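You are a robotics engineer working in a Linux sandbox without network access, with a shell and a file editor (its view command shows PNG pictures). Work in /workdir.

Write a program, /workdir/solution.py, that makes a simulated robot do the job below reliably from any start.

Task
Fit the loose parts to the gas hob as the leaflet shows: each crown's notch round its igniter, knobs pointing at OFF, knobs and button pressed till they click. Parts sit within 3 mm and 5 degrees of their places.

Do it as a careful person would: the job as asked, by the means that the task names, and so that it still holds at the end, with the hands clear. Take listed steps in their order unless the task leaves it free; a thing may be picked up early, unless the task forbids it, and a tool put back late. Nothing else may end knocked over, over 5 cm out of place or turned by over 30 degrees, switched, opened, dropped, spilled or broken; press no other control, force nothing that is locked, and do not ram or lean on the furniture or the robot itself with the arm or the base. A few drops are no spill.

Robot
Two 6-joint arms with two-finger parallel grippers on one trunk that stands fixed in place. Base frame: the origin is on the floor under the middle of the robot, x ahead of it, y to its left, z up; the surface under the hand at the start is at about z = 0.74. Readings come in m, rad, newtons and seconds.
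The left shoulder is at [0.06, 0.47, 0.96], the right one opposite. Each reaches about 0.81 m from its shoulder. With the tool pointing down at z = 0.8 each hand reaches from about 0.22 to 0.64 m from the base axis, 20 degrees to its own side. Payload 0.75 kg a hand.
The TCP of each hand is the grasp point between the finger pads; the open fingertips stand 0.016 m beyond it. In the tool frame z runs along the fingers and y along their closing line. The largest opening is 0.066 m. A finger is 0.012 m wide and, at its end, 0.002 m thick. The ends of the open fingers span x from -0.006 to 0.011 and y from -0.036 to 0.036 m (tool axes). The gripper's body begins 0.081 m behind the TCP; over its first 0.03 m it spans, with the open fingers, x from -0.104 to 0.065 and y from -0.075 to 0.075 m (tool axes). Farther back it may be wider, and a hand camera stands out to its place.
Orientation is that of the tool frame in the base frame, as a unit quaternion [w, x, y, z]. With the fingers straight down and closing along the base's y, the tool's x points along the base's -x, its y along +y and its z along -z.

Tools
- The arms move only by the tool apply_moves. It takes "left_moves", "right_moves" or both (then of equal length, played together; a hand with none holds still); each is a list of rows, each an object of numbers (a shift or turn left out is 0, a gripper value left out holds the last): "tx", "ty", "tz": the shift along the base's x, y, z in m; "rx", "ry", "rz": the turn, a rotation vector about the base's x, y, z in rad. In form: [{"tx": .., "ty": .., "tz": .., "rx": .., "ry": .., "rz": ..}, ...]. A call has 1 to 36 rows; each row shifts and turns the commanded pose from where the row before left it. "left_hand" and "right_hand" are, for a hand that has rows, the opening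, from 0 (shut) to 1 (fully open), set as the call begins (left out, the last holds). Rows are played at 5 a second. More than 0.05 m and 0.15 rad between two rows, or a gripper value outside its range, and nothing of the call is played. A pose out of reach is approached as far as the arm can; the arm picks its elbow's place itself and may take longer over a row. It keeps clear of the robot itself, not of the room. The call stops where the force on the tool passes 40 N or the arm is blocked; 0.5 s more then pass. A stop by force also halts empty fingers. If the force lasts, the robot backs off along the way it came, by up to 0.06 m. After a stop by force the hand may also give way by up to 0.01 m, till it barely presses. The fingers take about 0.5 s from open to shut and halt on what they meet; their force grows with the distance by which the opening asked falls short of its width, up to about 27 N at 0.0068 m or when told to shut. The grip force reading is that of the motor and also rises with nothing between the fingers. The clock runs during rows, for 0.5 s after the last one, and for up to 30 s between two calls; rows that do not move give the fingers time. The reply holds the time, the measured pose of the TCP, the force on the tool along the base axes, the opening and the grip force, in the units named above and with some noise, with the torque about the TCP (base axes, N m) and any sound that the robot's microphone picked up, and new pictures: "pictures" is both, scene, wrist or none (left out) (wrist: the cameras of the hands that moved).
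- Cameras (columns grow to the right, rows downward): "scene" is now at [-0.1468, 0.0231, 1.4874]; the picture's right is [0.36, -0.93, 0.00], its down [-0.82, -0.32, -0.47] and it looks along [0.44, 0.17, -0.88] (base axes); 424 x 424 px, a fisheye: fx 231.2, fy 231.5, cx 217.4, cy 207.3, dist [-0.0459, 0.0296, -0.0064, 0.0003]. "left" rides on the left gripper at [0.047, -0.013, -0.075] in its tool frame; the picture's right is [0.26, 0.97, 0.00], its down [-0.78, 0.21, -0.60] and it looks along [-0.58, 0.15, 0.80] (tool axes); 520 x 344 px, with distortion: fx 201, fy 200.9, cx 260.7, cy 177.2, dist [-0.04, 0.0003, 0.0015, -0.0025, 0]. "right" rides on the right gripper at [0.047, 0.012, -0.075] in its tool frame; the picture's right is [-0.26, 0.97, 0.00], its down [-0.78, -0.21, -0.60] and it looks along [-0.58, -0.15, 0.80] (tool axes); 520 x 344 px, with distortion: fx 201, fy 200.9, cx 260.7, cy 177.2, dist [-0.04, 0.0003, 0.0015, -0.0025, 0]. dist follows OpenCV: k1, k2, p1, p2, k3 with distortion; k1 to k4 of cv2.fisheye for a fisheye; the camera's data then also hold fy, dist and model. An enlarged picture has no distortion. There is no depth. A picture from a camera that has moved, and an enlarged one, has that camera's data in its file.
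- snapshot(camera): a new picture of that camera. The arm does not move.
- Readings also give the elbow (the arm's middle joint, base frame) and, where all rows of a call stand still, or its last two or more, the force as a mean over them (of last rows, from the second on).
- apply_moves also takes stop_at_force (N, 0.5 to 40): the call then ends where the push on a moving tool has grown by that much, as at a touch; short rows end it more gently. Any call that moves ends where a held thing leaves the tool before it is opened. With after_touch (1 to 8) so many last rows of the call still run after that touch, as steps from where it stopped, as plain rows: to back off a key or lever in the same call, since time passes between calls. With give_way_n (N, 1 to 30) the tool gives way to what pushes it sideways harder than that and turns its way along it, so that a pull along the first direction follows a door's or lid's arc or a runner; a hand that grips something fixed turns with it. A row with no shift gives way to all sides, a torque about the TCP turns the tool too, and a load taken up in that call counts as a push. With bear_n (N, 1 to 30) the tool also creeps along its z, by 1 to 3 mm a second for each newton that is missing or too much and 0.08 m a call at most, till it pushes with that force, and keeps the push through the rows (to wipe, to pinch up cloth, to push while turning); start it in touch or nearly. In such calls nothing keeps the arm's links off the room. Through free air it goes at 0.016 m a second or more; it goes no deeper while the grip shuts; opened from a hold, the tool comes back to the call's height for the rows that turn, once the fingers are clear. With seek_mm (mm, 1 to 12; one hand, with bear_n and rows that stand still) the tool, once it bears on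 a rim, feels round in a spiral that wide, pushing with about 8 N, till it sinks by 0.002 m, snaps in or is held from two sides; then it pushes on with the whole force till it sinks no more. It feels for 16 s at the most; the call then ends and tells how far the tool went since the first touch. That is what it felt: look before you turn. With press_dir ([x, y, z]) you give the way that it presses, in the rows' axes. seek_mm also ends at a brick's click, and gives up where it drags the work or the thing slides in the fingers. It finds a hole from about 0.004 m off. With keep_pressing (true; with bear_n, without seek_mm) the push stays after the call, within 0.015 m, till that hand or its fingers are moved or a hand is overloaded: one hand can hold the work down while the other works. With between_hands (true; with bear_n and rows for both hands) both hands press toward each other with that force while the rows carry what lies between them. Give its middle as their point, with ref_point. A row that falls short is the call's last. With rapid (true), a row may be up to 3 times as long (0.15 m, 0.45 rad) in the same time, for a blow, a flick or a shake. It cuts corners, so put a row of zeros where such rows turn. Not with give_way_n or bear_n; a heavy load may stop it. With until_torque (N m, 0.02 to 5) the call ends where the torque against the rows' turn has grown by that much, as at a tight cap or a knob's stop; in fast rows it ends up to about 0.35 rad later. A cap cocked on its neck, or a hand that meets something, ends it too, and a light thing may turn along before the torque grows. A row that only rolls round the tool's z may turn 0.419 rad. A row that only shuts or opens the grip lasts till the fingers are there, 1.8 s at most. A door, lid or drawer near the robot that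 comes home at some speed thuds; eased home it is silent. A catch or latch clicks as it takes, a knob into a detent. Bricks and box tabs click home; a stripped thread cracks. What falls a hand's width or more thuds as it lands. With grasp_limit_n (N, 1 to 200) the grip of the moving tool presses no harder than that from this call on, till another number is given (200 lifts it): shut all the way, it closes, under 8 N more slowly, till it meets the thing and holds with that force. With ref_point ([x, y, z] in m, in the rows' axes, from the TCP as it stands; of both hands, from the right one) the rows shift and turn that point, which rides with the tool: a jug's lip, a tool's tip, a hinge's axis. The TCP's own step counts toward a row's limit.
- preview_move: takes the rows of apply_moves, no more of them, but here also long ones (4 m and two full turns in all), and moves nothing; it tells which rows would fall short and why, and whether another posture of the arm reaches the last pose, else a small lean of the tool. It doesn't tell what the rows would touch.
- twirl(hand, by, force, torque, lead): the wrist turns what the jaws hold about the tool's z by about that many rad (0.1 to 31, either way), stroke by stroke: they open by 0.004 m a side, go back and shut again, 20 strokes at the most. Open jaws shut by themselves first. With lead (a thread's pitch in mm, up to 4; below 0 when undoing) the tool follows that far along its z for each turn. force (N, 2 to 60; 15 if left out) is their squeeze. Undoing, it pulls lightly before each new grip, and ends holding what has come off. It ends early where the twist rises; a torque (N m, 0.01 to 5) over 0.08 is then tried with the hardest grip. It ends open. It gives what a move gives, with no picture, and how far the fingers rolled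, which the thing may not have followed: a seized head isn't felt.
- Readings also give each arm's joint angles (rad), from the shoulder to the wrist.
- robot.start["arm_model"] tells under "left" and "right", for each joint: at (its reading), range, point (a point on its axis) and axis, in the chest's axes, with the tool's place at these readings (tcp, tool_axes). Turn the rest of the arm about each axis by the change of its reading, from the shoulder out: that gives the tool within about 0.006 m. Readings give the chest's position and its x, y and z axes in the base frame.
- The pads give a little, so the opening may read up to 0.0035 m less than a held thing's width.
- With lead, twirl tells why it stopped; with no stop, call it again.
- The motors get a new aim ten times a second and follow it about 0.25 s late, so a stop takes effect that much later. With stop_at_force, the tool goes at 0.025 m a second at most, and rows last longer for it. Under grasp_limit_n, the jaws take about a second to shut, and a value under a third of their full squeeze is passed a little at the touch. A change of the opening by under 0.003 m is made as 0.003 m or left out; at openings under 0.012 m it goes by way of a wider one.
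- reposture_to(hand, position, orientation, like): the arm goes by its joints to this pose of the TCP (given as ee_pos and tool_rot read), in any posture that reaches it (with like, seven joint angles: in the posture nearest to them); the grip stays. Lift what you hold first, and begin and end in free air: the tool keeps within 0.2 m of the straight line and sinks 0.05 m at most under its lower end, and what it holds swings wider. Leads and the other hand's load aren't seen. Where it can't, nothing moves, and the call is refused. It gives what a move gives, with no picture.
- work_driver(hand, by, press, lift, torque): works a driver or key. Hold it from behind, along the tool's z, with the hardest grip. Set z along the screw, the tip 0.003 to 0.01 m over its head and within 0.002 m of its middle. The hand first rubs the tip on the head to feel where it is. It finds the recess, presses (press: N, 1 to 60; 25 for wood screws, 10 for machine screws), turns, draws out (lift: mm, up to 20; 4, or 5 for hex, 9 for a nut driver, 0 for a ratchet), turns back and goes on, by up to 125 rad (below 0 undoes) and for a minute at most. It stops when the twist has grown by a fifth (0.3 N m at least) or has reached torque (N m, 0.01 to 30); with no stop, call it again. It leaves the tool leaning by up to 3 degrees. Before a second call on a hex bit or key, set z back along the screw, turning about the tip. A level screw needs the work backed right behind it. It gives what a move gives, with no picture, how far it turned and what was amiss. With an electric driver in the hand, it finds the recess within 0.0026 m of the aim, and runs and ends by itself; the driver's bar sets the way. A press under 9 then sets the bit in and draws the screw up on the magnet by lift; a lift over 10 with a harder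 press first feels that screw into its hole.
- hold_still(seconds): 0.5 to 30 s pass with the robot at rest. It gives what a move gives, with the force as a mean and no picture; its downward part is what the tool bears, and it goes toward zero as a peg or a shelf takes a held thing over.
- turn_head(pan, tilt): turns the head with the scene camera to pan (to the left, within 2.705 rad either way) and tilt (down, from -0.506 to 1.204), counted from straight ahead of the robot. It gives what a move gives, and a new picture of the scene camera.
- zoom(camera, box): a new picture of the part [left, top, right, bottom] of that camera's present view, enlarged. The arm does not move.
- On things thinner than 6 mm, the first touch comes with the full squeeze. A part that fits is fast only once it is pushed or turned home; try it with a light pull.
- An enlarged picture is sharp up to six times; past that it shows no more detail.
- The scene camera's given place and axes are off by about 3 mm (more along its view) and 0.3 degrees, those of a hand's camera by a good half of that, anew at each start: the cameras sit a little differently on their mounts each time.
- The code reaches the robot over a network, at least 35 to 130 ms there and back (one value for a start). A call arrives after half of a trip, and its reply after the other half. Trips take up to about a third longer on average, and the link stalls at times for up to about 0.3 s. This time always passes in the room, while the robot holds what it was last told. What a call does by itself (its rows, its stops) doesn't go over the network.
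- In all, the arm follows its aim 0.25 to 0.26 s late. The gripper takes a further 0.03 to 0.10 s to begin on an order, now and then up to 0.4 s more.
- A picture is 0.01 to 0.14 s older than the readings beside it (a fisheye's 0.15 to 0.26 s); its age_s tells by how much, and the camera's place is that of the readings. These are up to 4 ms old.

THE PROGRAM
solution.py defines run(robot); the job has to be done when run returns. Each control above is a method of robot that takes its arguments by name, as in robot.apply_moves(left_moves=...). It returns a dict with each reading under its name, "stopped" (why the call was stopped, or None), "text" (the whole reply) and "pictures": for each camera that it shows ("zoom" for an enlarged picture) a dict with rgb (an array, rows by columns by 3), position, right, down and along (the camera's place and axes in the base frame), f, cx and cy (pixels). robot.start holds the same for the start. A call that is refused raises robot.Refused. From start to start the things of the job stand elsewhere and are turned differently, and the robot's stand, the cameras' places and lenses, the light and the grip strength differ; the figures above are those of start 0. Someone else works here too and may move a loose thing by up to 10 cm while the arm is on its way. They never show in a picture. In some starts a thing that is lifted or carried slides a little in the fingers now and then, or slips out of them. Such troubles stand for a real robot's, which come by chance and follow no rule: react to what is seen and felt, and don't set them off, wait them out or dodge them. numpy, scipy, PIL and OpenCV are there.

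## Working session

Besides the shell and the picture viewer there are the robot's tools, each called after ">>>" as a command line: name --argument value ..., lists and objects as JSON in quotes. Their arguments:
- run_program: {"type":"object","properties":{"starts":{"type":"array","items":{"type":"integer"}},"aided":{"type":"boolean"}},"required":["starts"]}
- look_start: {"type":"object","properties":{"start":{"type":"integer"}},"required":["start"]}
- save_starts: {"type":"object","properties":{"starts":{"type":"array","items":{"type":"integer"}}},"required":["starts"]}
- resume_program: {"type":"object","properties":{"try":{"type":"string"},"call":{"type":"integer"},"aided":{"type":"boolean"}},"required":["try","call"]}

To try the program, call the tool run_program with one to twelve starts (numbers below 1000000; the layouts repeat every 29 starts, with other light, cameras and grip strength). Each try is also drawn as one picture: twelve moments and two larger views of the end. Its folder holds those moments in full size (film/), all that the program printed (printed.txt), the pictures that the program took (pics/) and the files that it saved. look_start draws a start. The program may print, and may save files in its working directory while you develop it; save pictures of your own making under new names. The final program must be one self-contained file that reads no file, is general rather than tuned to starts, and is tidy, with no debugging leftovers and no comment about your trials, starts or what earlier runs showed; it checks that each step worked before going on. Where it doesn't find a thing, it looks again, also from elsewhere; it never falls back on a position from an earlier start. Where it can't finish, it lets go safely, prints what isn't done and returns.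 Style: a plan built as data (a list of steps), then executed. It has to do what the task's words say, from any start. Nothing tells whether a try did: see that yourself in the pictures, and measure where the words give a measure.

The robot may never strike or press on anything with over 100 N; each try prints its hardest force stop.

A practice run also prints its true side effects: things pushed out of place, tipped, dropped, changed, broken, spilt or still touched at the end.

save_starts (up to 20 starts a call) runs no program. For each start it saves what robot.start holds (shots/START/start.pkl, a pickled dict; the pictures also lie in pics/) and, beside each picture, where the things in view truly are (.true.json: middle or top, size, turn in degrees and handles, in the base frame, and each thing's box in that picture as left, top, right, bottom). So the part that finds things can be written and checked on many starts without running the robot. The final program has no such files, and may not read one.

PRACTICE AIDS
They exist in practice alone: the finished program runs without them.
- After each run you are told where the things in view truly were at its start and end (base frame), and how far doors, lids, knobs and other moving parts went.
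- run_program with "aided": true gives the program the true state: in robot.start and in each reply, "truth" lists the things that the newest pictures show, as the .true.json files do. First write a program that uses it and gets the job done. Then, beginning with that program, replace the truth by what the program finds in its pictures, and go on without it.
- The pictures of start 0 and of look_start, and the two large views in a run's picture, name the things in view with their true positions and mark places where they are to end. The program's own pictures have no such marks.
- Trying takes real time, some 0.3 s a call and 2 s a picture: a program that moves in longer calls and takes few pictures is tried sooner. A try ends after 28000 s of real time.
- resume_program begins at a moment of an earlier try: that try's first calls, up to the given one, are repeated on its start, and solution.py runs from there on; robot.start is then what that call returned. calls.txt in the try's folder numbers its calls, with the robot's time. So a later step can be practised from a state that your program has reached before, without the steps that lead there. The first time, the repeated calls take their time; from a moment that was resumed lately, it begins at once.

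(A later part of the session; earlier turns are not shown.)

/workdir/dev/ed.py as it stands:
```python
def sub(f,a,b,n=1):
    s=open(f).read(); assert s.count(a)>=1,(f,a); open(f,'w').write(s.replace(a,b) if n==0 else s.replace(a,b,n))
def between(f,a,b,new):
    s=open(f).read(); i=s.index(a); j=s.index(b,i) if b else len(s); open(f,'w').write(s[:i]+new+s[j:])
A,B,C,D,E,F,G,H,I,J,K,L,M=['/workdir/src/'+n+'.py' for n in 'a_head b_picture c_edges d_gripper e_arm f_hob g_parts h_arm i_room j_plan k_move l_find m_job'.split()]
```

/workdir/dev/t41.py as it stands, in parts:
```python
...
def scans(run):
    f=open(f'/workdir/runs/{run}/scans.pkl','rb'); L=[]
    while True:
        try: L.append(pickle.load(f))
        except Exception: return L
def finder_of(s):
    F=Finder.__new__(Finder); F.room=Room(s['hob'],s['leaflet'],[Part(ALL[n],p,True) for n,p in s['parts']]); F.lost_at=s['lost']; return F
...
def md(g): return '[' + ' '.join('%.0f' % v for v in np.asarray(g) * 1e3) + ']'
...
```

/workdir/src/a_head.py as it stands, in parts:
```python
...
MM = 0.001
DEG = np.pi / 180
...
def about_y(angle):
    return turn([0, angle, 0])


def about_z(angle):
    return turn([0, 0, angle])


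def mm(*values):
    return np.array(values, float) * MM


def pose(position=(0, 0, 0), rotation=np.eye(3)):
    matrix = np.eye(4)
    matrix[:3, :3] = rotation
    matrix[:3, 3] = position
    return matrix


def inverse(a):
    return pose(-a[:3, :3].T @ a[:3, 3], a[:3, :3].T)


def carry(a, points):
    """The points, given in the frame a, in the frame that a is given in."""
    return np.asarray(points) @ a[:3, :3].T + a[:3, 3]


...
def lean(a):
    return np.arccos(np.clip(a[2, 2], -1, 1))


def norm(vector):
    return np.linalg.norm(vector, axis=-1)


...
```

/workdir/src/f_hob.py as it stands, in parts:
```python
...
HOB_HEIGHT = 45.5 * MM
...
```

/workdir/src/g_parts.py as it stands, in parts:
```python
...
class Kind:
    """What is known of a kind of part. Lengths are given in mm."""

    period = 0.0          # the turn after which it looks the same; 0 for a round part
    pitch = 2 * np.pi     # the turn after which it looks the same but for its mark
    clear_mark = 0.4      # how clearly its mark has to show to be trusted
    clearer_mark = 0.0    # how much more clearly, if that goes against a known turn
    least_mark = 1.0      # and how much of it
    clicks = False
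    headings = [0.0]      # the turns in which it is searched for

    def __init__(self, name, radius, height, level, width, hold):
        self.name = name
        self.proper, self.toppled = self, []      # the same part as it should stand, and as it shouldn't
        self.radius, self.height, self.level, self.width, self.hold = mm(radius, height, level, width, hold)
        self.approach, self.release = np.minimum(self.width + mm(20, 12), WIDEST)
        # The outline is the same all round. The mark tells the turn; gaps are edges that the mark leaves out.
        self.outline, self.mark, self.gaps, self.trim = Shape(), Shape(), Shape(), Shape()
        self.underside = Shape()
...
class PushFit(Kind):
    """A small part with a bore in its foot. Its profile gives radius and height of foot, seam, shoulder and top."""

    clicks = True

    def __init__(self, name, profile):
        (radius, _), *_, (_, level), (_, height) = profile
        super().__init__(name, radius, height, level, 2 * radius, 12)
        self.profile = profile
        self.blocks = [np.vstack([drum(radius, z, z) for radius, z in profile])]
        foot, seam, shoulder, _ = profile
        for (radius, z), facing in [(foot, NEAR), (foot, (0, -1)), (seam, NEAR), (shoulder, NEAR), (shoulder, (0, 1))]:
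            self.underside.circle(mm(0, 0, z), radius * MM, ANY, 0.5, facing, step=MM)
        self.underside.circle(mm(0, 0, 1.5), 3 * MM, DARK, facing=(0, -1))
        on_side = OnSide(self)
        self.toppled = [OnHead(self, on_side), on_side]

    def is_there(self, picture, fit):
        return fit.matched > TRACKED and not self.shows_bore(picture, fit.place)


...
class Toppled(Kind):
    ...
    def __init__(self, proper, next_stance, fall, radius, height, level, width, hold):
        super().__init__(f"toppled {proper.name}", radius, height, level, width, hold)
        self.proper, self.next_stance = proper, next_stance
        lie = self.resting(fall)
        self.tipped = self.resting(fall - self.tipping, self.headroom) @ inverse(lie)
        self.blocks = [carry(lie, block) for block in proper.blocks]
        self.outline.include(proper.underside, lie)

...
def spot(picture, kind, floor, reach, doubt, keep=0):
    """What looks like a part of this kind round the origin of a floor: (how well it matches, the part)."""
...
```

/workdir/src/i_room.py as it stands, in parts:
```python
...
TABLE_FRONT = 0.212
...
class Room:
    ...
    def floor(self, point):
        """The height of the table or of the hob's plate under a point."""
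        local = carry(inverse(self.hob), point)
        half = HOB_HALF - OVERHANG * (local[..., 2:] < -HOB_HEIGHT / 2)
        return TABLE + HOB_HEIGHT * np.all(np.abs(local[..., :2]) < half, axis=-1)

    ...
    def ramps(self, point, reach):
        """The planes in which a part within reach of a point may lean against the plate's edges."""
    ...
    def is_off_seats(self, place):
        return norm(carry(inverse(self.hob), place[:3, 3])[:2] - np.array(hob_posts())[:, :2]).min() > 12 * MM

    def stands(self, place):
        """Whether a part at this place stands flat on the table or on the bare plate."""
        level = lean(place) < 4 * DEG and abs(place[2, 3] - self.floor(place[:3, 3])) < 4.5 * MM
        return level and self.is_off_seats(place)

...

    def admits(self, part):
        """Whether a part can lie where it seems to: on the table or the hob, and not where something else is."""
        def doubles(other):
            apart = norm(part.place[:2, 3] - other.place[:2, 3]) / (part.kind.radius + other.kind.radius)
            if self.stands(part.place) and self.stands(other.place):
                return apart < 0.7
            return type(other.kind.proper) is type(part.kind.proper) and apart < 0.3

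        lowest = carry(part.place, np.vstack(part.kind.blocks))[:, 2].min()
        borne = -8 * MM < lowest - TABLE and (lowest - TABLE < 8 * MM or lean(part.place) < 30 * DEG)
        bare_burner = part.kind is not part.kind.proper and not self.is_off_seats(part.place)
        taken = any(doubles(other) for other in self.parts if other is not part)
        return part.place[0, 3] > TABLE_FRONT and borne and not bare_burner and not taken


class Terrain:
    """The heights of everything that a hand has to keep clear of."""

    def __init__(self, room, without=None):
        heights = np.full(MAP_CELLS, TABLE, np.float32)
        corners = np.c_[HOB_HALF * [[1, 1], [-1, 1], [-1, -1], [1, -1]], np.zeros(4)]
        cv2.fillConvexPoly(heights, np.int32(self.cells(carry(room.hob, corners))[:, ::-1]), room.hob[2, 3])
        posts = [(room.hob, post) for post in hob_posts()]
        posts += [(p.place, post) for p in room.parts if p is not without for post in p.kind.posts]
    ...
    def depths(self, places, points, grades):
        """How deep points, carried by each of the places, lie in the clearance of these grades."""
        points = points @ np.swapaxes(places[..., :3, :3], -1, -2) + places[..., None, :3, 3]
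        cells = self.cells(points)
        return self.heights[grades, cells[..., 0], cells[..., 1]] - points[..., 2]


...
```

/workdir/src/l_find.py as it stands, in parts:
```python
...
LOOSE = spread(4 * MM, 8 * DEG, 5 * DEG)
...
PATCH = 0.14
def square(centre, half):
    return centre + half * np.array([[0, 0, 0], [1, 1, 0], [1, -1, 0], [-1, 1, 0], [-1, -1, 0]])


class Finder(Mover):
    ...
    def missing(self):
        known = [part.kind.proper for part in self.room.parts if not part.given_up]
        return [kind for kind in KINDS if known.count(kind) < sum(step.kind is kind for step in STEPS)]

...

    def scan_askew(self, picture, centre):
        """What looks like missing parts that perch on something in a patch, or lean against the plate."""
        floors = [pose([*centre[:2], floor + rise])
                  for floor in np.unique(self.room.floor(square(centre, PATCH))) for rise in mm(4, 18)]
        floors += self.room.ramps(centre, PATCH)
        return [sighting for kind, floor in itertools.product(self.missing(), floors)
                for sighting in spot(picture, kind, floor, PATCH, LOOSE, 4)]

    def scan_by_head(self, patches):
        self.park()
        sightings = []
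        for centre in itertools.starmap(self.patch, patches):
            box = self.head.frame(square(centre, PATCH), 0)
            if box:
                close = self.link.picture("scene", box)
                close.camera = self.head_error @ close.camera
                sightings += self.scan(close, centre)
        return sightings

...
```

```bash
sleep 200; cat /tmp/t41_[0-7].txt | cut -c1-260
```

```text
start0 54 hand | [('small crown', '[7 -253 -16]', 66)] | ['askew:FALSE Crown [-113 -279 18] m0.58 l9']
start0 57 hand | [('small crown', '[7 -253 -16]', 66)] | ['askew:FALSE Crown [-112 -282 33] m0.68 l4', 'askew:FALSE Crown [93 -311 31] m0.59 l4']
start0 59 hand | [('small crown', '[7 -253 -16]', 66)] | ['askew:FALSE Crown [80 -295 30] m0.69 l2', 'askew:FALSE Crown [88 -305 18] m0.64 l7', 'askew:FALSE Crown [107 -315 -17] m0.55 l20']
start0 78 head | [('small crown', '[7 -253 -16]', 66)] | []
start0 83 head | [('small crown', '[7 -253 -16]', 66)] | []
start0 161 hand | [('medium crown', '[86 -327 -34]', 0), ('small crown', '[7 -253 -16]', 66)] | ['flat:Crown [83 -326 -33] m0.78 l0', 'flat:FALSE Upturned [84 -325 -34] m0.67 l0', 'flat:FALSE Upturned [83 -326 -39] m0.61 l0', 'askew:Crown [83 -326 -33] m0.78 l
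start0 211 hand | [('medium crown', '[-56 -266 -17]', 43), ('small crown', '[7 -253 -16]', 66)] | ['askew:Crown [-56 -265 -14] m0.66 l41']
start0 247 hand | [('medium crown', '[-16 -199 12]', 0), ('small crown', '[7 -253 -16]', 66)] | ['flat:Crown [-16 -199 12] m0.71 l0', 'askew:Crown [-16 -199 13] m0.72 l2']
start0 393 hand | [('medium cap', '[-85 -235 7]', 0), ('small crown', '[7 -253 -16]', 66)] | ['flat:FALSE Upturned [-86 -236 7] m0.66 l0', 'askew:Cap [-86 -236 6] m0.61 l21']
start0 415 hand | [('pan support', '[-96 289 -0]', 26)] | ['askew:Support [-97 288 -1] m0.68 l26']
start0 487 hand | [('pan support', '[67 319 -22]', 0)] | ['flat:Support [67 317 -24] m0.70 l0', 'askew:Support [67 317 -23] m0.70 l0']
start0 510 hand | [('pan support', '[95 154 26]', 3)] | ['flat:Support [95 153 25] m0.63 l1']
start0 578 hand | [('pan support', '[-71 266 4]', 29)] | ['askew:Support [-71 264 5] m0.67 l30']
start0 602 hand | [('pan support', '[37 28 39]', 19)] | []
start0 604 hand | [('pan support', '[37 28 39]', 19)] | []
start0 606 hand | [('pan support', '[37 28 39]', 19)] | []
start0 626 head | [('pan support', '[37 28 39]', 19)] | []
start0 674 hand | [] | ['flat:FALSE Knob [-138 -227 11] m0.66 l0', 'askew:FALSE Knob [-138 -226 16] m0.64 l4', 'askew:FALSE Knob [-137 -220 29] m0.64 l21', 'askew:FALSE Knob [-138 -222 20] m0.60 l16', 'askew:FALSE Knob [-140 -220 30] m0.51 l2']
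start0 827 hand | [] | ['askew:FALSE Button [-80 -241 26] m0.82 l1', 'askew:FALSE Button [-82 -245 12] m0.70 l6', 'askew:FALSE Button [-76 -238 47] m0.68 l22', 'askew:FALSE Button [-82 -244 8] m0.54 l20', 'askew:FALSE Button [-85 -250 -19] m0.48 l7']
start0 852 hand | [] | ['flat:FALSE OnSide [-23 -176 8] m0.71 l0', 'flat:FALSE Button [-22 -176 8] m0.70 l0', 'askew:FALSE Button [-22 -176 12] m0.70 l1', 'askew:FALSE Button [-24 -177 26] m0.68 l2', 'askew:FALSE Button [-25 -175 31] m0.59 l20']
start1 54 hand | [('small crown', '[-14 -342 -34]', 0)] | ['flat:Crown [-15 -344 -33] m0.77 l0', 'askew:Crown [-15 -344 -32] m0.78 l1']
start1 76 hand | [('small crown', '[-76 -347 -34]', 180)] | ['flat:Upturned [-77 -347 -31] m0.75 l0', 'askew:FALSE Crown [-122 -318 32] m0.58 l4', 'askew:FALSE Crown [-77 -344 -17] m0.56 l3', 'askew:FALSE Crown [-77 -343 -26] m0.55 l21']
start1 104 hand | [('medium crown', '[-75 -314 -23]', 156)] | []
start1 107 hand | [('medium crown', '[-75 -314 -23]', 156)] | ['flat:Upturned [-75 -315 -34] m0.62 l0 REFUSED']
start1 109 hand | [('medium crown', '[-75 -314 -23]', 156)] | []
start1 111 head | [('medium crown', '[-75 -314 -23]', 156)] | []
start1 116 head | [('medium crown', '[-75 -314 -23]', 156)] | []
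start1 180 hand | [('medium crown', '[37 -20 12]', 0)] | ['flat:Crown [36 -21 13] m0.76 l0', 'askew:Crown [36 -21 13] m0.77 l1']
start1 238 hand | [('medium cap', '[-52 -493 -39]', 0), ('medium crown', '[-64 -302 -25]', 162)] | ['flat:Cap [-50 -494 -43] m0.68 l0', 'flat:FALSE Upturned [-50 -494 -41] m0.66 l0', 'askew:Cap [-51 -494 -36] m0.56 l5']
start1 290 hand | [('medium cap', '[-130 -260 -22]', 49), ('medium crown', '[-64 -302 -25]', 162)] | ['flat:Upturned [-65 -302 -34] m0.66 l0', 'askew:FALSE Cap [-70 -282 24] m0.57 l8', 'askew:Cap [-129 -256 -13] m0.57 l47 REFUSED', 'askew:FALSE Cap [-69 -284 1
start1 382 hand | [('pan support', '[-17 503 -22]', 0)] | ['flat:Support [-17 502 -22] m0.79 l0', 'askew:Support [-17 502 -22] m0.79 l0']
start1 405 hand | [('pan support', '[-23 258 9]', 24)] | ['askew:Support [-23 257 11] m0.77 l23']
start1 427 hand | [('pan support', '[-95 184 28]', 5), ('pan support', '[-14 281 2]', 20)] | ['askew:Support [-96 184 29] m0.72 l5']
start1 429 hand | [('pan support', '[-95 184 28]', 5), ('pan support', '[-14 281 2]', 20)] | ['askew:Support [-94 184 29] m0.73 l6']
start1 482 hand | [('pan support', '[-86 207 27]', 4), ('pan support', '[-77 84 39]', 20)] | ['askew:Support [-86 205 29] m0.67 l4']
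start1 484 hand | [('pan support', '[-86 207 27]', 4), ('pan support', '[-77 84 39]', 20)] | ['flat:Support [-86 205 26] m0.51 l0', 'askew:Support [-87 204 30] m0.63 l4']
start1 486 hand | [('pan support', '[-86 207 27]', 4), ('pan support', '[-77 84 39]', 20)] | []
start1 491 head | [('pan support', '[-9 296 1]', 20)] | []
start1 496 head | [('pan support', '[-9 296 1]', 20)] | []
start1 504 head | [('pan support', '[-86 207 27]', 4), ('pan support', '[-77 84 39]', 20)] | []
start1 510 hand | [('pan support', '[-86 207 27]', 4), ('pan support', '[-9 296 1]', 20)] | ['askew:Support [-9 296 1] m0.69 l20']
start1 532 hand | [('pan support', '[-122 193 21]', 4), ('pan support', '[1 272 1]', 27)] | ['askew:Support [0 272 3] m0.68 l27']
start1 595 hand | [('knob', '[-122 -328 -28]', 87)] | ['flat:OnSide [-121 -331 -29] m0.64 l0', 'askew:FALSE Knob [-44 -416 -17] m0.50 l3']
start1 618 hand | [('knob', '[-79 -236 -27]', 84)] | []
start1 630 hand | [('knob', '[17 -484 -33]', 0)] | ['flat:Knob [16 -487 -35] m0.68 l0', 'flat:FALSE OnSide [30 -483 -28] m0.51 l0', 'askew:Knob [17 -486 -30] m0.66 l4']
start1 654 hand | [('knob', '[-79 -236 -27]', 84), ('knob', '[-107 -224 13]', 0)] | ['flat:Knob [-109 -228 12] m0.66 l0', 'askew:Knob [-109 -228 14] m0.65 l2', 'askew:FALSE Knob [-121 -318 -19] m0.52 l16']
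start1 720 hand | [('spark button', '[-88 -465 -37]', 0)] | ['flat:Button [-87 -468 -38] m0.80 l0', 'flat:FALSE OnSide [-87 -469 -37] m0.53 l0', 'askew:Button [-86 -468 -34] m0.84 l4']
start1 741 hand | [('spark button', '[-107 -385 -36]', 90)] | ['flat:OnSide [-103 -384 -36] m0.55 l0', 'flat:FALSE Button [-100 -381 -38] m0.44 l0', 'askew:FALSE Button [-105 -384 -31] m0.62 l4', 'askew:FALSE Button [-102 -380 -18] m0.61 l2', 'askew:FALSE Butt
start2 43 hand | [('small crown', '[-15 -432 -34]', 0)] | ['flat:Crown [-17 -432 -33] m0.77 l0', 'askew:Crown [-17 -432 -32] m0.79 l2']
start2 94 hand | [('small crown', '[-134 -305 -22]', 136)] | ['askew:FALSE Crown [18 -292 35] m0.71 l1']
start2 103 hand | [('small crown', '[-134 -305 -22]', 136)] | ['askew:FALSE Crown [-219 -121 -18] m0.61 l63']
start2 131 hand | [] | ['flat:FALSE Crown [-82 -236 12] m0.76 l0', 'askew:FALSE Crown [-82 -236 12] m0.77 l2', 'askew:FALSE Crown [-82 -236 12] m0.77 l2']
start2 219 hand | [] | ['flat:FALSE Crown [42 -321 -33] m0.71 l0', 'askew:FALSE Crown [42 -321 -33] m0.73 l2']
start2 252 hand | [] | ['askew:FALSE Crown [21 -154 16] m0.72 l12', 'askew:FALSE Crown [21 -154 17] m0.72 l12', 'askew:FALSE Crown [22 -155 23] m0.57 l13']
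start2 319 hand | [] | ['flat:FALSE Cap [60 -470 -41] m0.68 l0', 'flat:FALSE Upturned [60 -470 -38] m0.62 l0', 'askew:FALSE Cap [60 -470 -40] m0.69 l2']
start2 376 hand | [] | ['flat:FALSE Cap [4 -32 1] m0.77 l0', 'flat:FALSE Upturned [4 -32 4] m0.61 l0', 'askew:FALSE Cap [4 -31 6] m0.71 l6', 'askew:FALSE Cap [5 -26 22] m0.50 l6']
start2 447 hand | [('medium cap', '[-206 -348 -35]', 14)] | ['flat:FALSE Upturned [-152 -348 -39] m0.65 l0', 'flat:Cap [-207 -347 -39] m0.52 l0', 'askew:Cap [-205 -346 -36] m0.58 l7']
start2 470 hand | [('pan support', '[-75 283 -0]', 22)] | ['askew:Support [-74 282 1] m0.68 l22']
start2 498 hand | [('pan support', '[-81 130 24]', 0)] | ['flat:Support [-81 129 25] m0.71 l0', 'askew:Support [-81 129 25] m0.71 l0']
start2 556 hand | [('pan support', '[27 303 -0]', 26)] | ['askew:Support [30 302 1] m0.64 l27']
start2 611 hand | [('pan support', '[145 322 -22]', 0)] | ['askew:Support [147 322 -21] m0.77 l1']
start2 633 hand | [('pan support', '[131 220 14]', 41)] | []
start2 636 hand | [('pan support', '[131 220 14]', 41)] | []
start2 638 hand | [('pan support', '[131 220 14]', 41)] | []
start2 658 head | [('pan support', '[131 220 14]', 41)] | []
start2 680 hand | [('knob', '[-111 -256 -27]', 99)] | []
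start2 687 hand | [('knob', '[-111 -256 -27]', 99)] | []
start2 689 hand | [('knob', '[-111 -256 -27]', 99)] | []
start2 691 head | [('knob', '[-111 -256 -27]', 99)] | ['flat:OnSide [-109 -258 -27] m0.55 l0']
start2 706 head | [('knob', '[-111 -256 -27]', 99)] | ['flat:OnSide [-109 -258 -27] m0.56 l0']
start2 709 head | [('pan support', '[131 220 14]', 41)] | []
start2 769 hand | [('knob', '[-178 -299 -27]', 90)] | []
start2 771 hand | [('knob', '[-178 -299 -27]', 90)] | []
start2 773 hand | [('knob', '[-178 -299 -27]', 90)] | ['flat:OnSide [-171 -305 -28] m0.54 l0', 'flat:FALSE Knob [-175 -295 -34] m0.52 l0', 'askew:FALSE Knob [-175 -292 -15] m0.54 l1']
start2 891 hand | [('knob', '[-180 -491 -33]', 0)] | ['flat:Knob [-178 -490 -34] m0.74 l0', 'askew:Knob [-178 -489 -31] m0.70 l2']
start2 915 hand | [('knob', '[-11 -273 -27]', 84), ('knob', '[-54 -244 -28]', 87)] | ['flat:OnSide [-13 -274 -28] m0.72 l0']
start2 1049 hand | [('spark button', '[-181 -451 -37]', 0)] | ['flat:Button [-180 -449 -38] m0.76 l0', 'flat:FALSE OnSide [-179 -448 -36] m0.55 l0', 'askew:Button [-179 -449 -34] m0.78 l2']
start4 53 hand | [] | ['flat:FALSE Upturned [107 -264 -33] m0.75 l0', 'askew:FALSE Crown [-14 -319 29] m0.58 l3', 'askew:FALSE Crown [167 -314 18] m0.56 l4']
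start4 78 hand | [] | ['flat:FALSE Upturned [-39 -327 -31] m0.72 l0']
start4 109 hand | [] | ['flat:FALSE Upturned [45 -350 -33] m0.72 l0']
start4 123 hand | [] | ['flat:FALSE Support [-144 313 -21] m0.73 l0', 'askew:FALSE Support [-144 313 -21] m0.74 l0']
start4 150 hand | [] | ['askew:FALSE Support [92 278 2] m0.70 l20', 'askew:FALSE Support [92 278 2] m0.70 l20']
start4 173 hand | [] | ['flat:FALSE Support [-105 172 24] m0.65 l0', 'askew:FALSE Support [-105 172 24] m0.65 l0']
start4 273 hand | [] | ['askew:FALSE Support [85 214 24] m0.74 l10', 'askew:FALSE Support [85 214 25] m0.74 l10']
start4 330 hand | [] | ['flat:FALSE OnSide [-244 -233 -28] m0.52 l0', 'askew:FALSE Knob [-126 -333 -17] m0.54 l5', 'askew:FALSE Knob [-126 -334 -21] m0.54 l16', 'askew:FALSE Knob [-127 -329 -12] m0.53 l8']
start4 338 hand | [] | ['askew:FALSE Knob [-137 -323 16] m0.51 l2']
start4 436 hand | [] | ['flat:FALSE OnSide [-82 -299 -29] m0.61 l0', 'flat:FALSE OnSide [-81 -293 -27] m0.59 l0']
start4 599 hand | [] | ['flat:FALSE Button [-36 -232 8] m0.77 l0', 'flat:FALSE OnSide [-36 -233 9] m0.55 l0', 'flat:FALSE Button [-34 -236 -38] m0.47 l0', 'askew:FALSE Button [-36 -233 11] m0.84 l4', 'askew:FALSE Button [-36 -230 12] m0.66 l17']
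start5 52 hand | [('small crown', '[7 -338 -35]', 180)] | ['flat:Upturned [7 -338 -33] m0.82 l0', 'askew:FALSE Crown [118 -285 30] m0.55 l5']
start5 76 hand | [('medium crown', '[-92 -234 11]', 0)] | ['flat:Crown [-95 -234 12] m0.79 l0', 'flat:FALSE Upturned [-92 -245 -36] m0.57 l0', 'askew:Crown [-95 -234 12] m0.79 l1']
start5 96 hand | [('medium crown', '[15 -37 11]', 0)] | ['flat:Crown [14 -37 11] m0.66 l0', 'askew:Crown [14 -37 12] m0.66 l1']
start5 162 hand | [('medium crown', '[137 -338 -35]', 180)] | []
start5 186 hand | [('medium cap', '[47 -308 -40]', 180)] | ['flat:Upturned [47 -308 -41] m0.75 l0', 'flat:FALSE Cap [48 -306 -39] m0.51 l0', 'askew:FALSE Cap [48 -304 -35] m0.55 l4', 'askew:FALSE Cap [118 -304 24] m0.54 l6', 'askew:FALSE Cap [147 -343 -36] m0.
start5 204 hand | [('pan support', '[-72 270 1]', 28)] | ['askew:Support [-71 270 4] m0.72 l28']
start5 228 hand | [('pan support', '[-86 96 23]', 0)] | ['flat:Support [-85 96 25] m0.76 l0', 'askew:Support [-85 96 25] m0.76 l0']
start5 287 hand | [('pan support', '[40 242 19]', 41)] | ['askew:Support [40 241 21] m0.77 l41']
start5 355 hand | [('pan support', '[82 263 5]', 29)] | ['askew:Support [84 262 7] m0.72 l29']
start5 436 hand | [('knob', '[-45 -242 -28]', 99)] | []
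start5 533 hand | [('knob', '[-74 -604 -34]', 0)] | ['flat:Knob [-73 -603 -34] m0.70 l0', 'askew:Knob [-74 -603 -30] m0.71 l5']
start5 572 hand | [('knob', '[-45 -242 -28]', 99), ('knob', '[-159 -257 -34]', 0)] | ['flat:Knob [-161 -256 -34] m0.76 l0', 'askew:Knob [-160 -256 -31] m0.70 l2', 'askew:FALSE Knob [-158 -250 9] m0.58 l20', 'askew:FALSE Knob [-138 -185 -15] m0.57 l5', 'askew:F
start5 590 hand | [('knob', '[-45 -242 -28]', 99), ('knob', '[-31 -152 17]', 87)] | ['flat:OnSide [-34 -151 17] m0.69 l0']
start5 695 hand | [('spark button', '[-46 -272 -38]', 180)] | ['flat:OnHead [-48 -271 -38] m0.78 l0', 'flat:FALSE Button [-52 -269 -38] m0.64 l0', 'askew:FALSE Button [-48 -271 -34] m0.78 l3']
start5 725 hand | [('spark button', '[-14 -151 9]', 90)] | ['flat:OnSide [-14 -149 9] m0.83 l0', 'flat:FALSE Button [-16 -150 8] m0.63 l0', 'askew:FALSE Button [-15 -150 12] m0.65 l2', 'askew:FALSE Button [-17 -148 26] m0.60 l3', 'askew:FALSE Button [-18 -144 
start5 802 hand | [('spark button', '[-42 -173 8]', 0)] | ['flat:Button [-43 -173 7] m0.81 l0', 'flat:FALSE OnSide [-43 -172 9] m0.51 l0', 'askew:Button [-43 -173 11] m0.85 l4', 'askew:FALSE Button [-47 -170 34] m0.58 l20', 'askew:FALSE Button [-41 -173 -19] m
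start6 57 hand | [('small crown', '[42 -293 -34]', 0)] | ['flat:Crown [40 -293 -33] m0.81 l0', 'flat:FALSE Upturned [40 -293 -38] m0.59 l0', 'askew:Crown [40 -293 -33] m0.82 l2']
start6 68 hand | [('small crown', '[81 -262 -34]', 0)] | ['flat:Crown [78 -263 -33] m0.72 l0', 'flat:FALSE Upturned [78 -263 -33] m0.58 l0', 'askew:Crown [78 -263 -29] m0.73 l5']
start6 90 hand | [('small crown', '[48 -208 12]', 0)] | []
start6 92 hand | [('small crown', '[48 -208 12]', 0)] | ['flat:Crown [47 -209 12] m0.64 l0', 'flat:FALSE Upturned [52 -223 -34] m0.63 l0', 'askew:Crown [46 -208 14] m0.64 l2']
start6 142 hand | [('medium crown', '[-55 -258 -9]', 66)] | []
start6 144 hand | [('medium crown', '[-55 -258 -9]', 66)] | ['askew:Crown [-57 -259 -13] m0.76 l64']
start6 222 hand | [('medium crown', '[240 -209 -34]', 0)] | ['flat:Crown [238 -209 -34] m0.79 l0', 'flat:FALSE Upturned [237 -209 -39] m0.58 l0', 'askew:Crown [238 -209 -32] m0.80 l1']
start6 244 hand | [('medium crown', '[174 -170 12]', 0)] | ['flat:Crown [172 -170 11] m0.79 l0', 'flat:FALSE Upturned [178 -177 -35] m0.56 l0', 'askew:Crown [172 -170 12] m0.78 l1']
start6 325 hand | [('small cap', '[-79 -245 -39]', 180)] | []
start6 334 hand | [('small cap', '[-79 -245 -39]', 180)] | []
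start6 336 hand | [('small cap', '[-79 -245 -39]', 180)] | []
start6 338 head | [('small cap', '[-79 -245 -39]', 180)] | ['flat:Upturned [-80 -245 -40] m0.57 l0']
start6 343 head | [('small cap', '[-79 -245 -39]', 180)] | ['flat:Upturned [-80 -245 -40] m0.58 l0']
start6 353 head | [('small cap', '[-79 -245 -39]', 180)] | ['flat:Upturned [-79 -245 -40] m0.55 l0']
start6 356 head | [] | ['flat:FALSE Upturned [80 134 6] m0.56 l0']
start6 379 hand | [('medium cap', '[11 -456 -39]', 0)] | ['flat:FALSE Upturned [7 -456 -41] m0.66 l0', 'flat:Cap [7 -456 -42] m0.63 l0', 'askew:Cap [6 -455 -40] m0.66 l6']
start6 433 hand | [('medium cap', '[-56 -297 -39]', 0)] | ['flat:Cap [-57 -297 -43] m0.89 l0', 'flat:FALSE Upturned [-57 -298 -41] m0.66 l0', 'askew:Cap [-56 -296 -37] m0.76 l6', 'askew:FALSE Cap [-55 -287 -12] m0.50 l19']
start6 449 hand | [('medium cap', '[-72 -307 -39]', 0)] | ['flat:Cap [-73 -307 -43] m0.95 l0', 'askew:Cap [-73 -307 -42] m0.94 l1', 'askew:FALSE Cap [-67 -301 -16] m0.55 l16']
start6 509 hand | [('pan support', '[-65 279 1]', 27)] | ['askew:Support [-66 278 1] m0.75 l27']
start6 533 hand | [('pan support', '[-60 228 24]', 0)] | ['askew:Support [-61 232 26] m0.58 l7 REFUSED']
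start6 535 hand | [('pan support', '[-60 228 24]', 0)] | ['flat:Support [-62 228 24] m0.65 l0 REFUSED', 'askew:Support [-62 228 24] m0.64 l0 REFUSED']
start6 537 hand | [('pan support', '[-60 228 24]', 0)] | []
start6 555 head | [('pan support', '[-60 228 24]', 0)] | []
start6 614 hand | [('pan support', '[60 277 1]', 27), ('pan support', '[48 226 27]', 12)] | ['askew:Support [61 274 2] m0.65 l27']
start6 707 hand | [('knob', '[-102 -210 18]', 87)] | ['flat:OnSide [-102 -210 18] m0.68 l0', 'askew:FALSE Knob [-93 -236 30] m0.51 l1']
start6 869 hand | [('knob', '[-115 -274 -28]', 87)] | ['flat:OnSide [-112 -270 -28] m0.62 l0']
start6 940 hand | [('knob', '[-63 -127 13]', 0)] | ['flat:Knob [-63 -127 13] m0.74 l0', 'askew:Knob [-63 -128 15] m0.73 l3', 'askew:FALSE Knob [-64 -127 -13] m0.63 l2', 'askew:FALSE Knob [-129 -190 33] m0.54 l17', 'askew:FALSE Knob [-148 -202 -15] m0.53 l5']
start6 1006 hand | [('knob', '[56 -349 -27]', 84)] | []
start6 1009 hand | [('knob', '[56 -349 -27]', 84)] | ['flat:OnSide [53 -351 -28] m0.68 l0']
start6 1082 hand | [('knob', '[-60 -62 19]', 99)] | ['flat:OnSide [-64 -60 18] m0.57 l0', 'askew:FALSE Knob [-132 -132 34] m0.60 l29']
start6 1226 hand | [('spark button', '[-57 -235 9]', 0)] | ['flat:Button [-58 -235 8] m0.78 l0', 'askew:Button [-58 -234 12] m0.79 l2', 'askew:FALSE Button [-59 -236 -19] m0.50 l3']
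start7 51 hand | [('small crown', '[-47 -285 -34]', 0)] | ['flat:Crown [-46 -287 -33] m0.77 l0', 'flat:FALSE Upturned [-46 -287 -37] m0.61 l0', 'askew:Crown [-46 -287 -32] m0.77 l2', 'askew:FALSE Crown [-132 -317 30] m0.57 l2']
start7 59 hand | [('small crown', '[-26 -333 -34]', 0)] | ['flat:Crown [-26 -334 -33] m0.79 l0', 'askew:Crown [-26 -334 -33] m0.79 l1', 'askew:FALSE Crown [-136 -327 15] m0.67 l1', 'askew:FALSE Crown [-134 -326 18] m0.57 l6']
start7 76 hand | [('small crown', '[-71 -272 -34]', 0)] | ['flat:Crown [-71 -274 -33] m0.76 l0', 'flat:FALSE Upturned [-71 -273 -36] m0.62 l0', 'askew:Crown [-71 -274 -32] m0.77 l2', 'askew:FALSE Crown [-141 -316 34] m0.56 l2', 'askew:FALSE Crown [-142 -317 30
start7 100 hand | [('small crown', '[-87 8 13]', 2)] | ['flat:Crown [-87 9 12] m0.67 l0', 'askew:Crown [-87 9 15] m0.66 l1']
start7 164 hand | [('medium crown', '[-127 -281 -34]', 0)] | ['flat:Crown [-127 -283 -33] m0.79 l0', 'flat:FALSE Upturned [-127 -283 -38] m0.59 l0', 'askew:Crown [-127 -283 -32] m0.79 l2', 'askew:FALSE Crown [-206 -233 -18] m0.61 l65']
start7 190 hand | [('medium crown', '[-48 -51 12]', 0)] | ['flat:Crown [-48 -53 12] m0.77 l0', 'askew:Crown [-48 -53 12] m0.77 l1']
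start7 252 hand | [('medium crown', '[80 -335 -34]', 0)] | ['flat:Crown [79 -336 -33] m0.76 l0', 'askew:Crown [79 -336 -32] m0.77 l2']
start7 316 hand | [('medium crown', '[-100 -349 -34]', 180)] | ['flat:Upturned [-99 -348 -31] m0.69 l0']
start7 366 hand | [('small cap', '[-185 -263 -39]', 0)] | ['flat:Cap [-185 -265 -41] m0.83 l0', 'flat:FALSE Upturned [-186 -266 -39] m0.60 l0', 'askew:Cap [-185 -265 -39] m0.81 l1']
start7 391 hand | [('small cap', '[-99 11 8]', 10)] | ['flat:Cap [-99 10 5] m0.69 l0', 'flat:FALSE Upturned [-99 10 5] m0.58 l0', 'askew:FALSE Cap [-96 1 -34] m0.65 l3', 'askew:Cap [-99 10 9] m0.62 l1', 'askew:FALSE Cap [-97 3 -21] m0.62 l2']
start7 484 hand | [('medium cap', '[-117 -234 7]', 0)] | ['flat:Cap [-117 -236 4] m0.93 l0', 'flat:FALSE Upturned [-118 -237 6] m0.61 l0', 'askew:Cap [-117 -236 4] m0.93 l1', 'askew:FALSE Cap [-119 -243 -20] m0.52 l3']
start7 509 hand | [('medium cap', '[43 54 7]', 0)] | ['flat:Cap [45 51 3] m0.87 l0', 'flat:FALSE Upturned [45 51 6] m0.61 l0', 'askew:Cap [45 51 4] m0.87 l2']
start7 567 hand | [('pan support', '[-91 327 -22]', 0)] | ['flat:Support [-91 325 -21] m0.71 l0', 'askew:Support [-91 325 -21] m0.71 l0']
start7 628 hand | [('pan support', '[42 283 1]', 27)] | ['askew:Support [44 280 3] m0.72 l27']
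start7 652 hand | [('pan support', '[74 173 25]', 1)] | ['flat:Support [76 172 27] m0.69 l1', 'askew:Support [77 173 27] m0.69 l4']
start7 716 hand | [('pan support', '[165 270 -0]', 26)] | ['askew:Support [166 269 3] m0.74 l26']
start7 740 hand | [('pan support', '[164 147 26]', 23)] | ['askew:Support [164 145 28] m0.64 l23']
start7 743 hand | [('pan support', '[164 147 26]', 23)] | ['askew:Support [164 147 28] m0.65 l23']
start7 745 hand | [('pan support', '[164 147 26]', 23)] | []
start7 765 head | [('pan support', '[164 147 26]', 23)] | []
```

```bash
cd /workdir; cat > /tmp/e4.py <<'EOF'
exec(open('/workdir/dev/ed.py').read())
between(I, "    def admits(self, part):", "class Terrain:", '''    def admits(self, part):
        """Whether a part can lie where it seems to: borne by something, and not where another part is."""
        def doubles(other):
            shift = part.place[:3, 3] - other.place[:3, 3]
            apart = norm(shift[:2]) / (part.kind.radius + other.kind.radius)
            if self.stands(part.place) and self.stands(other.place):
                return apart < 0.7 and abs(shift[2]) < HOB_HEIGHT / 2
            return type(other.kind.proper) is type(part.kind.proper) and apart < 0.3

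        corners = np.vstack(part.kind.blocks)
        borne = Terrain(self, without=part).depths(part.place, corners, 0).max() > -7 * MM
        sunk = carry(part.place, corners)[:, 2].min() < self.floor(part.place[:3, 3]) - 8 * MM and lean(part.place) < 8 * DEG
        bare_burner = part.kind is not part.kind.proper and not self.is_off_seats(part.place)
        taken = any(doubles(other) for other in self.parts if other is not part)
        return part.place[0, 3] > TABLE_FRONT and borne and not (sunk or bare_burner or taken)


''')
between(L, "    def scan_askew(self", "    def scan_by_head(", '''    def scan_askew(self, picture, centre):
        """What looks like missing parts that perch on something in a patch, or lean against something."""
        levels = np.unique(self.room.floor(square(centre, PATCH)))
        floors = [pose([*centre[:2], level + rise]) for level in levels for rise in mm(4, 18)]
        floors += self.room.ramps(centre, PATCH)
        floors += [pose([*centre[:2], level + 15 * MM], about_z(yaw) @ about_y(slope))
                   for level in levels for yaw in np.arange(6) * 60 * DEG for slope in (20 * DEG, 40 * DEG)]
        stances = [stance for kind in self.missing() for stance in [kind, *kind.toppled] if stance.may_lean]
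        return [sighting for stance, floor in itertools.product(stances, floors)
                for sighting in spot(picture, stance, floor, PATCH, LOOSE, 4)]

''')
sub(G, "    clicks = False\n", "    clicks = False\n    may_lean = True       # whether it can come to rest aslant\n")
sub(G, "    clicks = True\n", "    clicks, may_lean = True, False\n")
sub(G, "        self.proper, self.next_stance = proper, next_stance\n", "        self.proper, self.next_stance, self.may_lean = proper, next_stance, proper.may_lean\n")
EOF
python3 /tmp/e4.py; (time python3 dev/t41.py 025_start0 50 598; python3 dev/t41.py 025_start1 100 ) 2>&1 | cut -c1-330 & (python3 dev/t41.py 025_start2 90 629; python3 dev/t41.py 025_start6 529 320; python3 dev/t41.py 025_start3 538 774) | cut -c1-330; wait
```

```text
Still running in the background as job /tmp/bash_jobs.1000/caa5900f8d64 (pid 9901).
```

```bash
sleep 60; cat /tmp/bash_jobs.1000/caa5900f8d64/stdout; top -b -n1 | head -12
```

```text
top - 12:57:34 up 13:14,  0 users,  load average: 5.64, 5.89, 4.39
Tasks: 87 total, 3 running, 83 sleep, 0 d-sleep, 0 stopped, 1 zombie
%Cpu(s): 95.6 us,  2.2 sy,  0.0 ni,  0.0 id,  0.0 wa,  0.0 hi,  0.0 si,  2.2 st 
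MiB Mem :   3984.7 total,   3175.9 free,    582.0 used,    493.7 buff/cache     
MiB Swap:      0.0 total,      0.0 free,      0.0 used.   3402.7 avail Mem 

  PID USER      PR  NI    VIRT    RES    SHR S  %CPU  %MEM     TIME+ COMMAND
 9907 agent     20   0  593212 137412  51320 R  96.4   3.4   0:32.82 python3.13
 9905 agent     20   0  591360 136044  51276 R  91.6   3.3   2:09.17 python3.13
 9718 root      20   0       0      0      0 I   4.8   0.0   0:10.67 kdamond.0
 9954 agent     20   0    8484   5608   3352 R   4.8   0.1   0:00.01 top
    1 root      10 -10   67284  14380   9916 S   0.0   0.4   4:54.10 process_a+
```

```bash
sleep 120; cat /tmp/bash_jobs.1000/caa5900f8d64/stdout; cat /tmp/t41_3.txt | cut -c1-250; ps aux | grep t41 | head
```

```text
start0 54 hand | [('small crown', '[7 -253 -16]', 66)] | []
start0 57 hand | [('small crown', '[7 -253 -16]', 66)] | []
start0 59 hand | [('small crown', '[7 -253 -16]', 66)] | ['askew:FALSE Upturned [126 -321 -42] m0.59 l32', 'askew:FALSE Crown [107 -315 -17] m0.55 l20']
start0 78 head | [('small crown', '[7 -253 -16]', 66)] | []
start0 83 head | [('small crown', '[7 -253 -16]', 66)] | []
start0 602 hand | [('pan support', '[37 28 39]', 19)] | ['askew:Support [37 27 40] m0.65 l19']
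start0 604 hand | [('pan support', '[37 28 39]', 19)] | ['askew:Support [38 27 41] m0.75 l19']
start0 606 hand | [('pan support', '[37 28 39]', 19)] | []
start0 626 head | [('pan support', '[37 28 39]', 19)] | []

real	7m57.264s
user	4m9.316s
sys	0m2.458s
start1 104 hand | [('medium crown', '[-75 -314 -23]', 156)] | ['askew:FALSE Upturned [-80 -315 -53] m0.64 l18', 'askew:FALSE Upturned [-75 -315 -54] m0.64 l20', 'askew:FALSE Crown [-74 -312 -52] m0.58 l18', 'askew:FALSE Upturned [-74 -294 -0] m0.58 l24', 'askew:Upturned [-71 -299 -15] m0.57 l11']
start1 107 hand | [('medium crown', '[-75 -314 -23]', 156)] | ['flat:Upturned [-75 -315 -34] m0.62 l0 REFUSED', 'askew:Upturned [-75 -314 -32] m0.63 l3 REFUSED', 'askew:FALSE Upturned [-208 -238 -10] m0.58 l65', 'askew:FALSE Upturned [-207 -214 -8] m0.55 l65']
start1 109 hand | [('medium crown', '[-75 -314 -23]', 156)] | ['askew:FALSE Upturned [62 -317 -17] m0.58 l5']
start1 111 head | [('medium crown', '[-75 -314 -23]', 156)] | []
start1 116 head | [('medium crown', '[-75 -314 -23]', 156)] | []
start2 94 hand | [('small crown', '[-134 -305 -22]', 136)] | ['askew:FALSE Upturned [-221 -299 -27] m0.60 l74', 'askew:FALSE Upturned [-231 -246 -62] m0.57 l74']
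start2 103 hand | [('small crown', '[-134 -305 -22]', 136)] | ['askew:FALSE Crown [-219 -121 -18] m0.61 l63', 'askew:FALSE Upturned [-212 -172 -11] m0.58 l68', 'askew:FALSE Crown [-238 -113 -58] m0.57 l63']
start2 633 hand | [('pan support', '[131 220 14]', 41)] | []
start2 636 hand | [('pan support', '[131 220 14]', 41)] | []
start2 638 hand | [('pan support', '[131 220 14]', 41)] | []
start2 658 head | [('pan support', '[131 220 14]', 41)] | []
start6 325 hand | [('small cap', '[-79 -245 -39]', 180)] | []
start6 334 hand | [('small cap', '[-79 -245 -39]', 180)] | []
start6 336 hand | [('small cap', '[-79 -245 -39]', 180)] | []
start6 338 head | [('small cap', '[-79 -245 -39]', 180)] | ['flat:Upturned [-80 -245 -40] m0.57 l0']
start6 343 head | [('small cap', '[-79 -245 -39]', 180)] | ['flat:Upturned [-80 -245 -40] m0.58 l0']
start6 353 head | [('small cap', '[-79 -245 -39]', 180)] | ['flat:Upturned [-79 -245 -40] m0.55 l0']
start6 356 head | [] | ['flat:FALSE Upturned [80 134 6] m0.56 l0']
start6 533 hand | [('pan support', '[-60 228 24]', 0)] | ['askew:Support [-61 232 26] m0.58 l7 REFUSED']
start6 535 hand | [('pan support', '[-60 228 24]', 0)] | ['flat:Support [-62 228 24] m0.65 l0 REFUSED', 'askew:Support [-62 228 24] m0.64 l0 REFUSED']
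start6 537 hand | [('pan support', '[-60 228 24]', 0)] | []
start6 555 head | [('pan support', '[-60 228 24]', 0)] | []
start3 542 hand | [('medium cap', '[-44 -250 -15]', 75)] | ['askew:FALSE Cap [-37 -241 10] m0.55 l76']
start3 569 hand | [('pan support', '[-97 330 -22]', 0)] | ['flat:Support [-96 330 -21] m0.77 l0', 'askew:Support [-96 330 -21] m0.77 l0']
start3 778 hand | [('pan support', '[165 142 26]', 23)] | ['askew:Support [165 143 27] m0.65 l23']
start3 780 hand | [('pan support', '[165 142 26]', 23)] | ['askew:Support [162 141 27] m0.62 l23']
start3 782 hand | [('pan support', '[165 142 26]', 23)] | ['askew:Support [164 141 27] m0.64 l23']
start3 802 head | [('pan support', '[165 142 26]', 23)] | []
start3 91 hand | [('small crown', '[20 -235 12]', 0)] | ['flat:Crown [20 -234 12] m0.80 l0', 'flat:FALSE Upturned [19 -234 7] m0.59 l0', 'askew:Crown [20 -234 13] m0.80 l2', 'askew:FALSE Upturned [20 -235 4] m0.61 l24', 'askew:FALSE Upturned [20 -246
start3 116 hand | [('small crown', '[-84 46 20]', 0)] | ['flat:Crown [-84 46 14] m0.55 l0', 'askew:Crown [-84 46 19] m0.61 l2']
start3 226 hand | [('medium crown', '[-146 -292 -34]', 0)] | ['flat:Crown [-147 -291 -33] m0.84 l0', 'askew:Crown [-147 -291 -33] m0.85 l1', 'askew:FALSE Upturned [-225 -361 -42] m0.73 l70', 'askew:FALSE Upturned [-224 -335 -41] m0.66 l71', 'askew:FA
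start3 279 hand | [('medium crown', '[132 -231 12]', 0)] | ['flat:Crown [132 -229 12] m0.74 l0', 'flat:FALSE Upturned [135 -232 -33] m0.64 l0', 'askew:Crown [132 -229 12] m0.74 l2', 'askew:FALSE Upturned [133 -235 -11] m0.67 l25', 'askew:FALSE Upturn
agent     9977  0.0  0.0   4320  2652 ?        S    12:59   0:00 grep t41
```

```bash
cd /workdir; cat > /tmp/q.py <<'EOF'
import sys; sys.argv=['x']
exec(open('/workdir/dev/t41.py').read())
for run,n in (('025_start6',535),('025_start1',107)):
  for s in scans(run):
    if s['pic'].get('number')==n:
        F=finder_of(s); H=inverse(F.room.hob)
        for p in F.room.parts: print(p.kind.name, md((H@p.place)[:3,3]), round(lean(p.place)/DEG), F.room.stands(p.place))
EOF
python3 /tmp/q.py; python3 dev/vf.py raw x1 c3 025_start6 535 025_start1 107 025_start2 94 633 025_start0 57 025_start3 542
```

```text
knob [-126 -408 -46] 0 True
knob [18 -597 -46] 0 True
knob [173 -384 -46] 0 True
spark button [-140 -561 -46] 0 True
pan support [143 358 -40] 0 False
small crown [-89 59 4] 0 False
medium crown [87 145 2] 0 False
medium crown [87 -135 2] 0 False
toppled small cap [-79 -244 -47] 2 True
toppled medium cap [6 -456 -45] 0 True
medium cap [88 -135 17] 0 False
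pan support [-64 269 -19] 27 False
knob [44 -421 -46] 0 True
knob [-36 -425 -46] 0 True
knob [-147 -443 -46] 0 True
pan support [154 355 -39] 0 False
medium cap [6 -608 -46] 0 True
spark button [-77 -477 -46] 0 True
small cap [219 -552 -46] 0 True
pan support [-23 558 -40] 0 False
medium crown [78 -336 -44] 0 True
medium cap [129 -505 -46] 0 True
pan support [-114 356 -41] 0 False
toppled small crown [-75 -349 -45] 0 True
```

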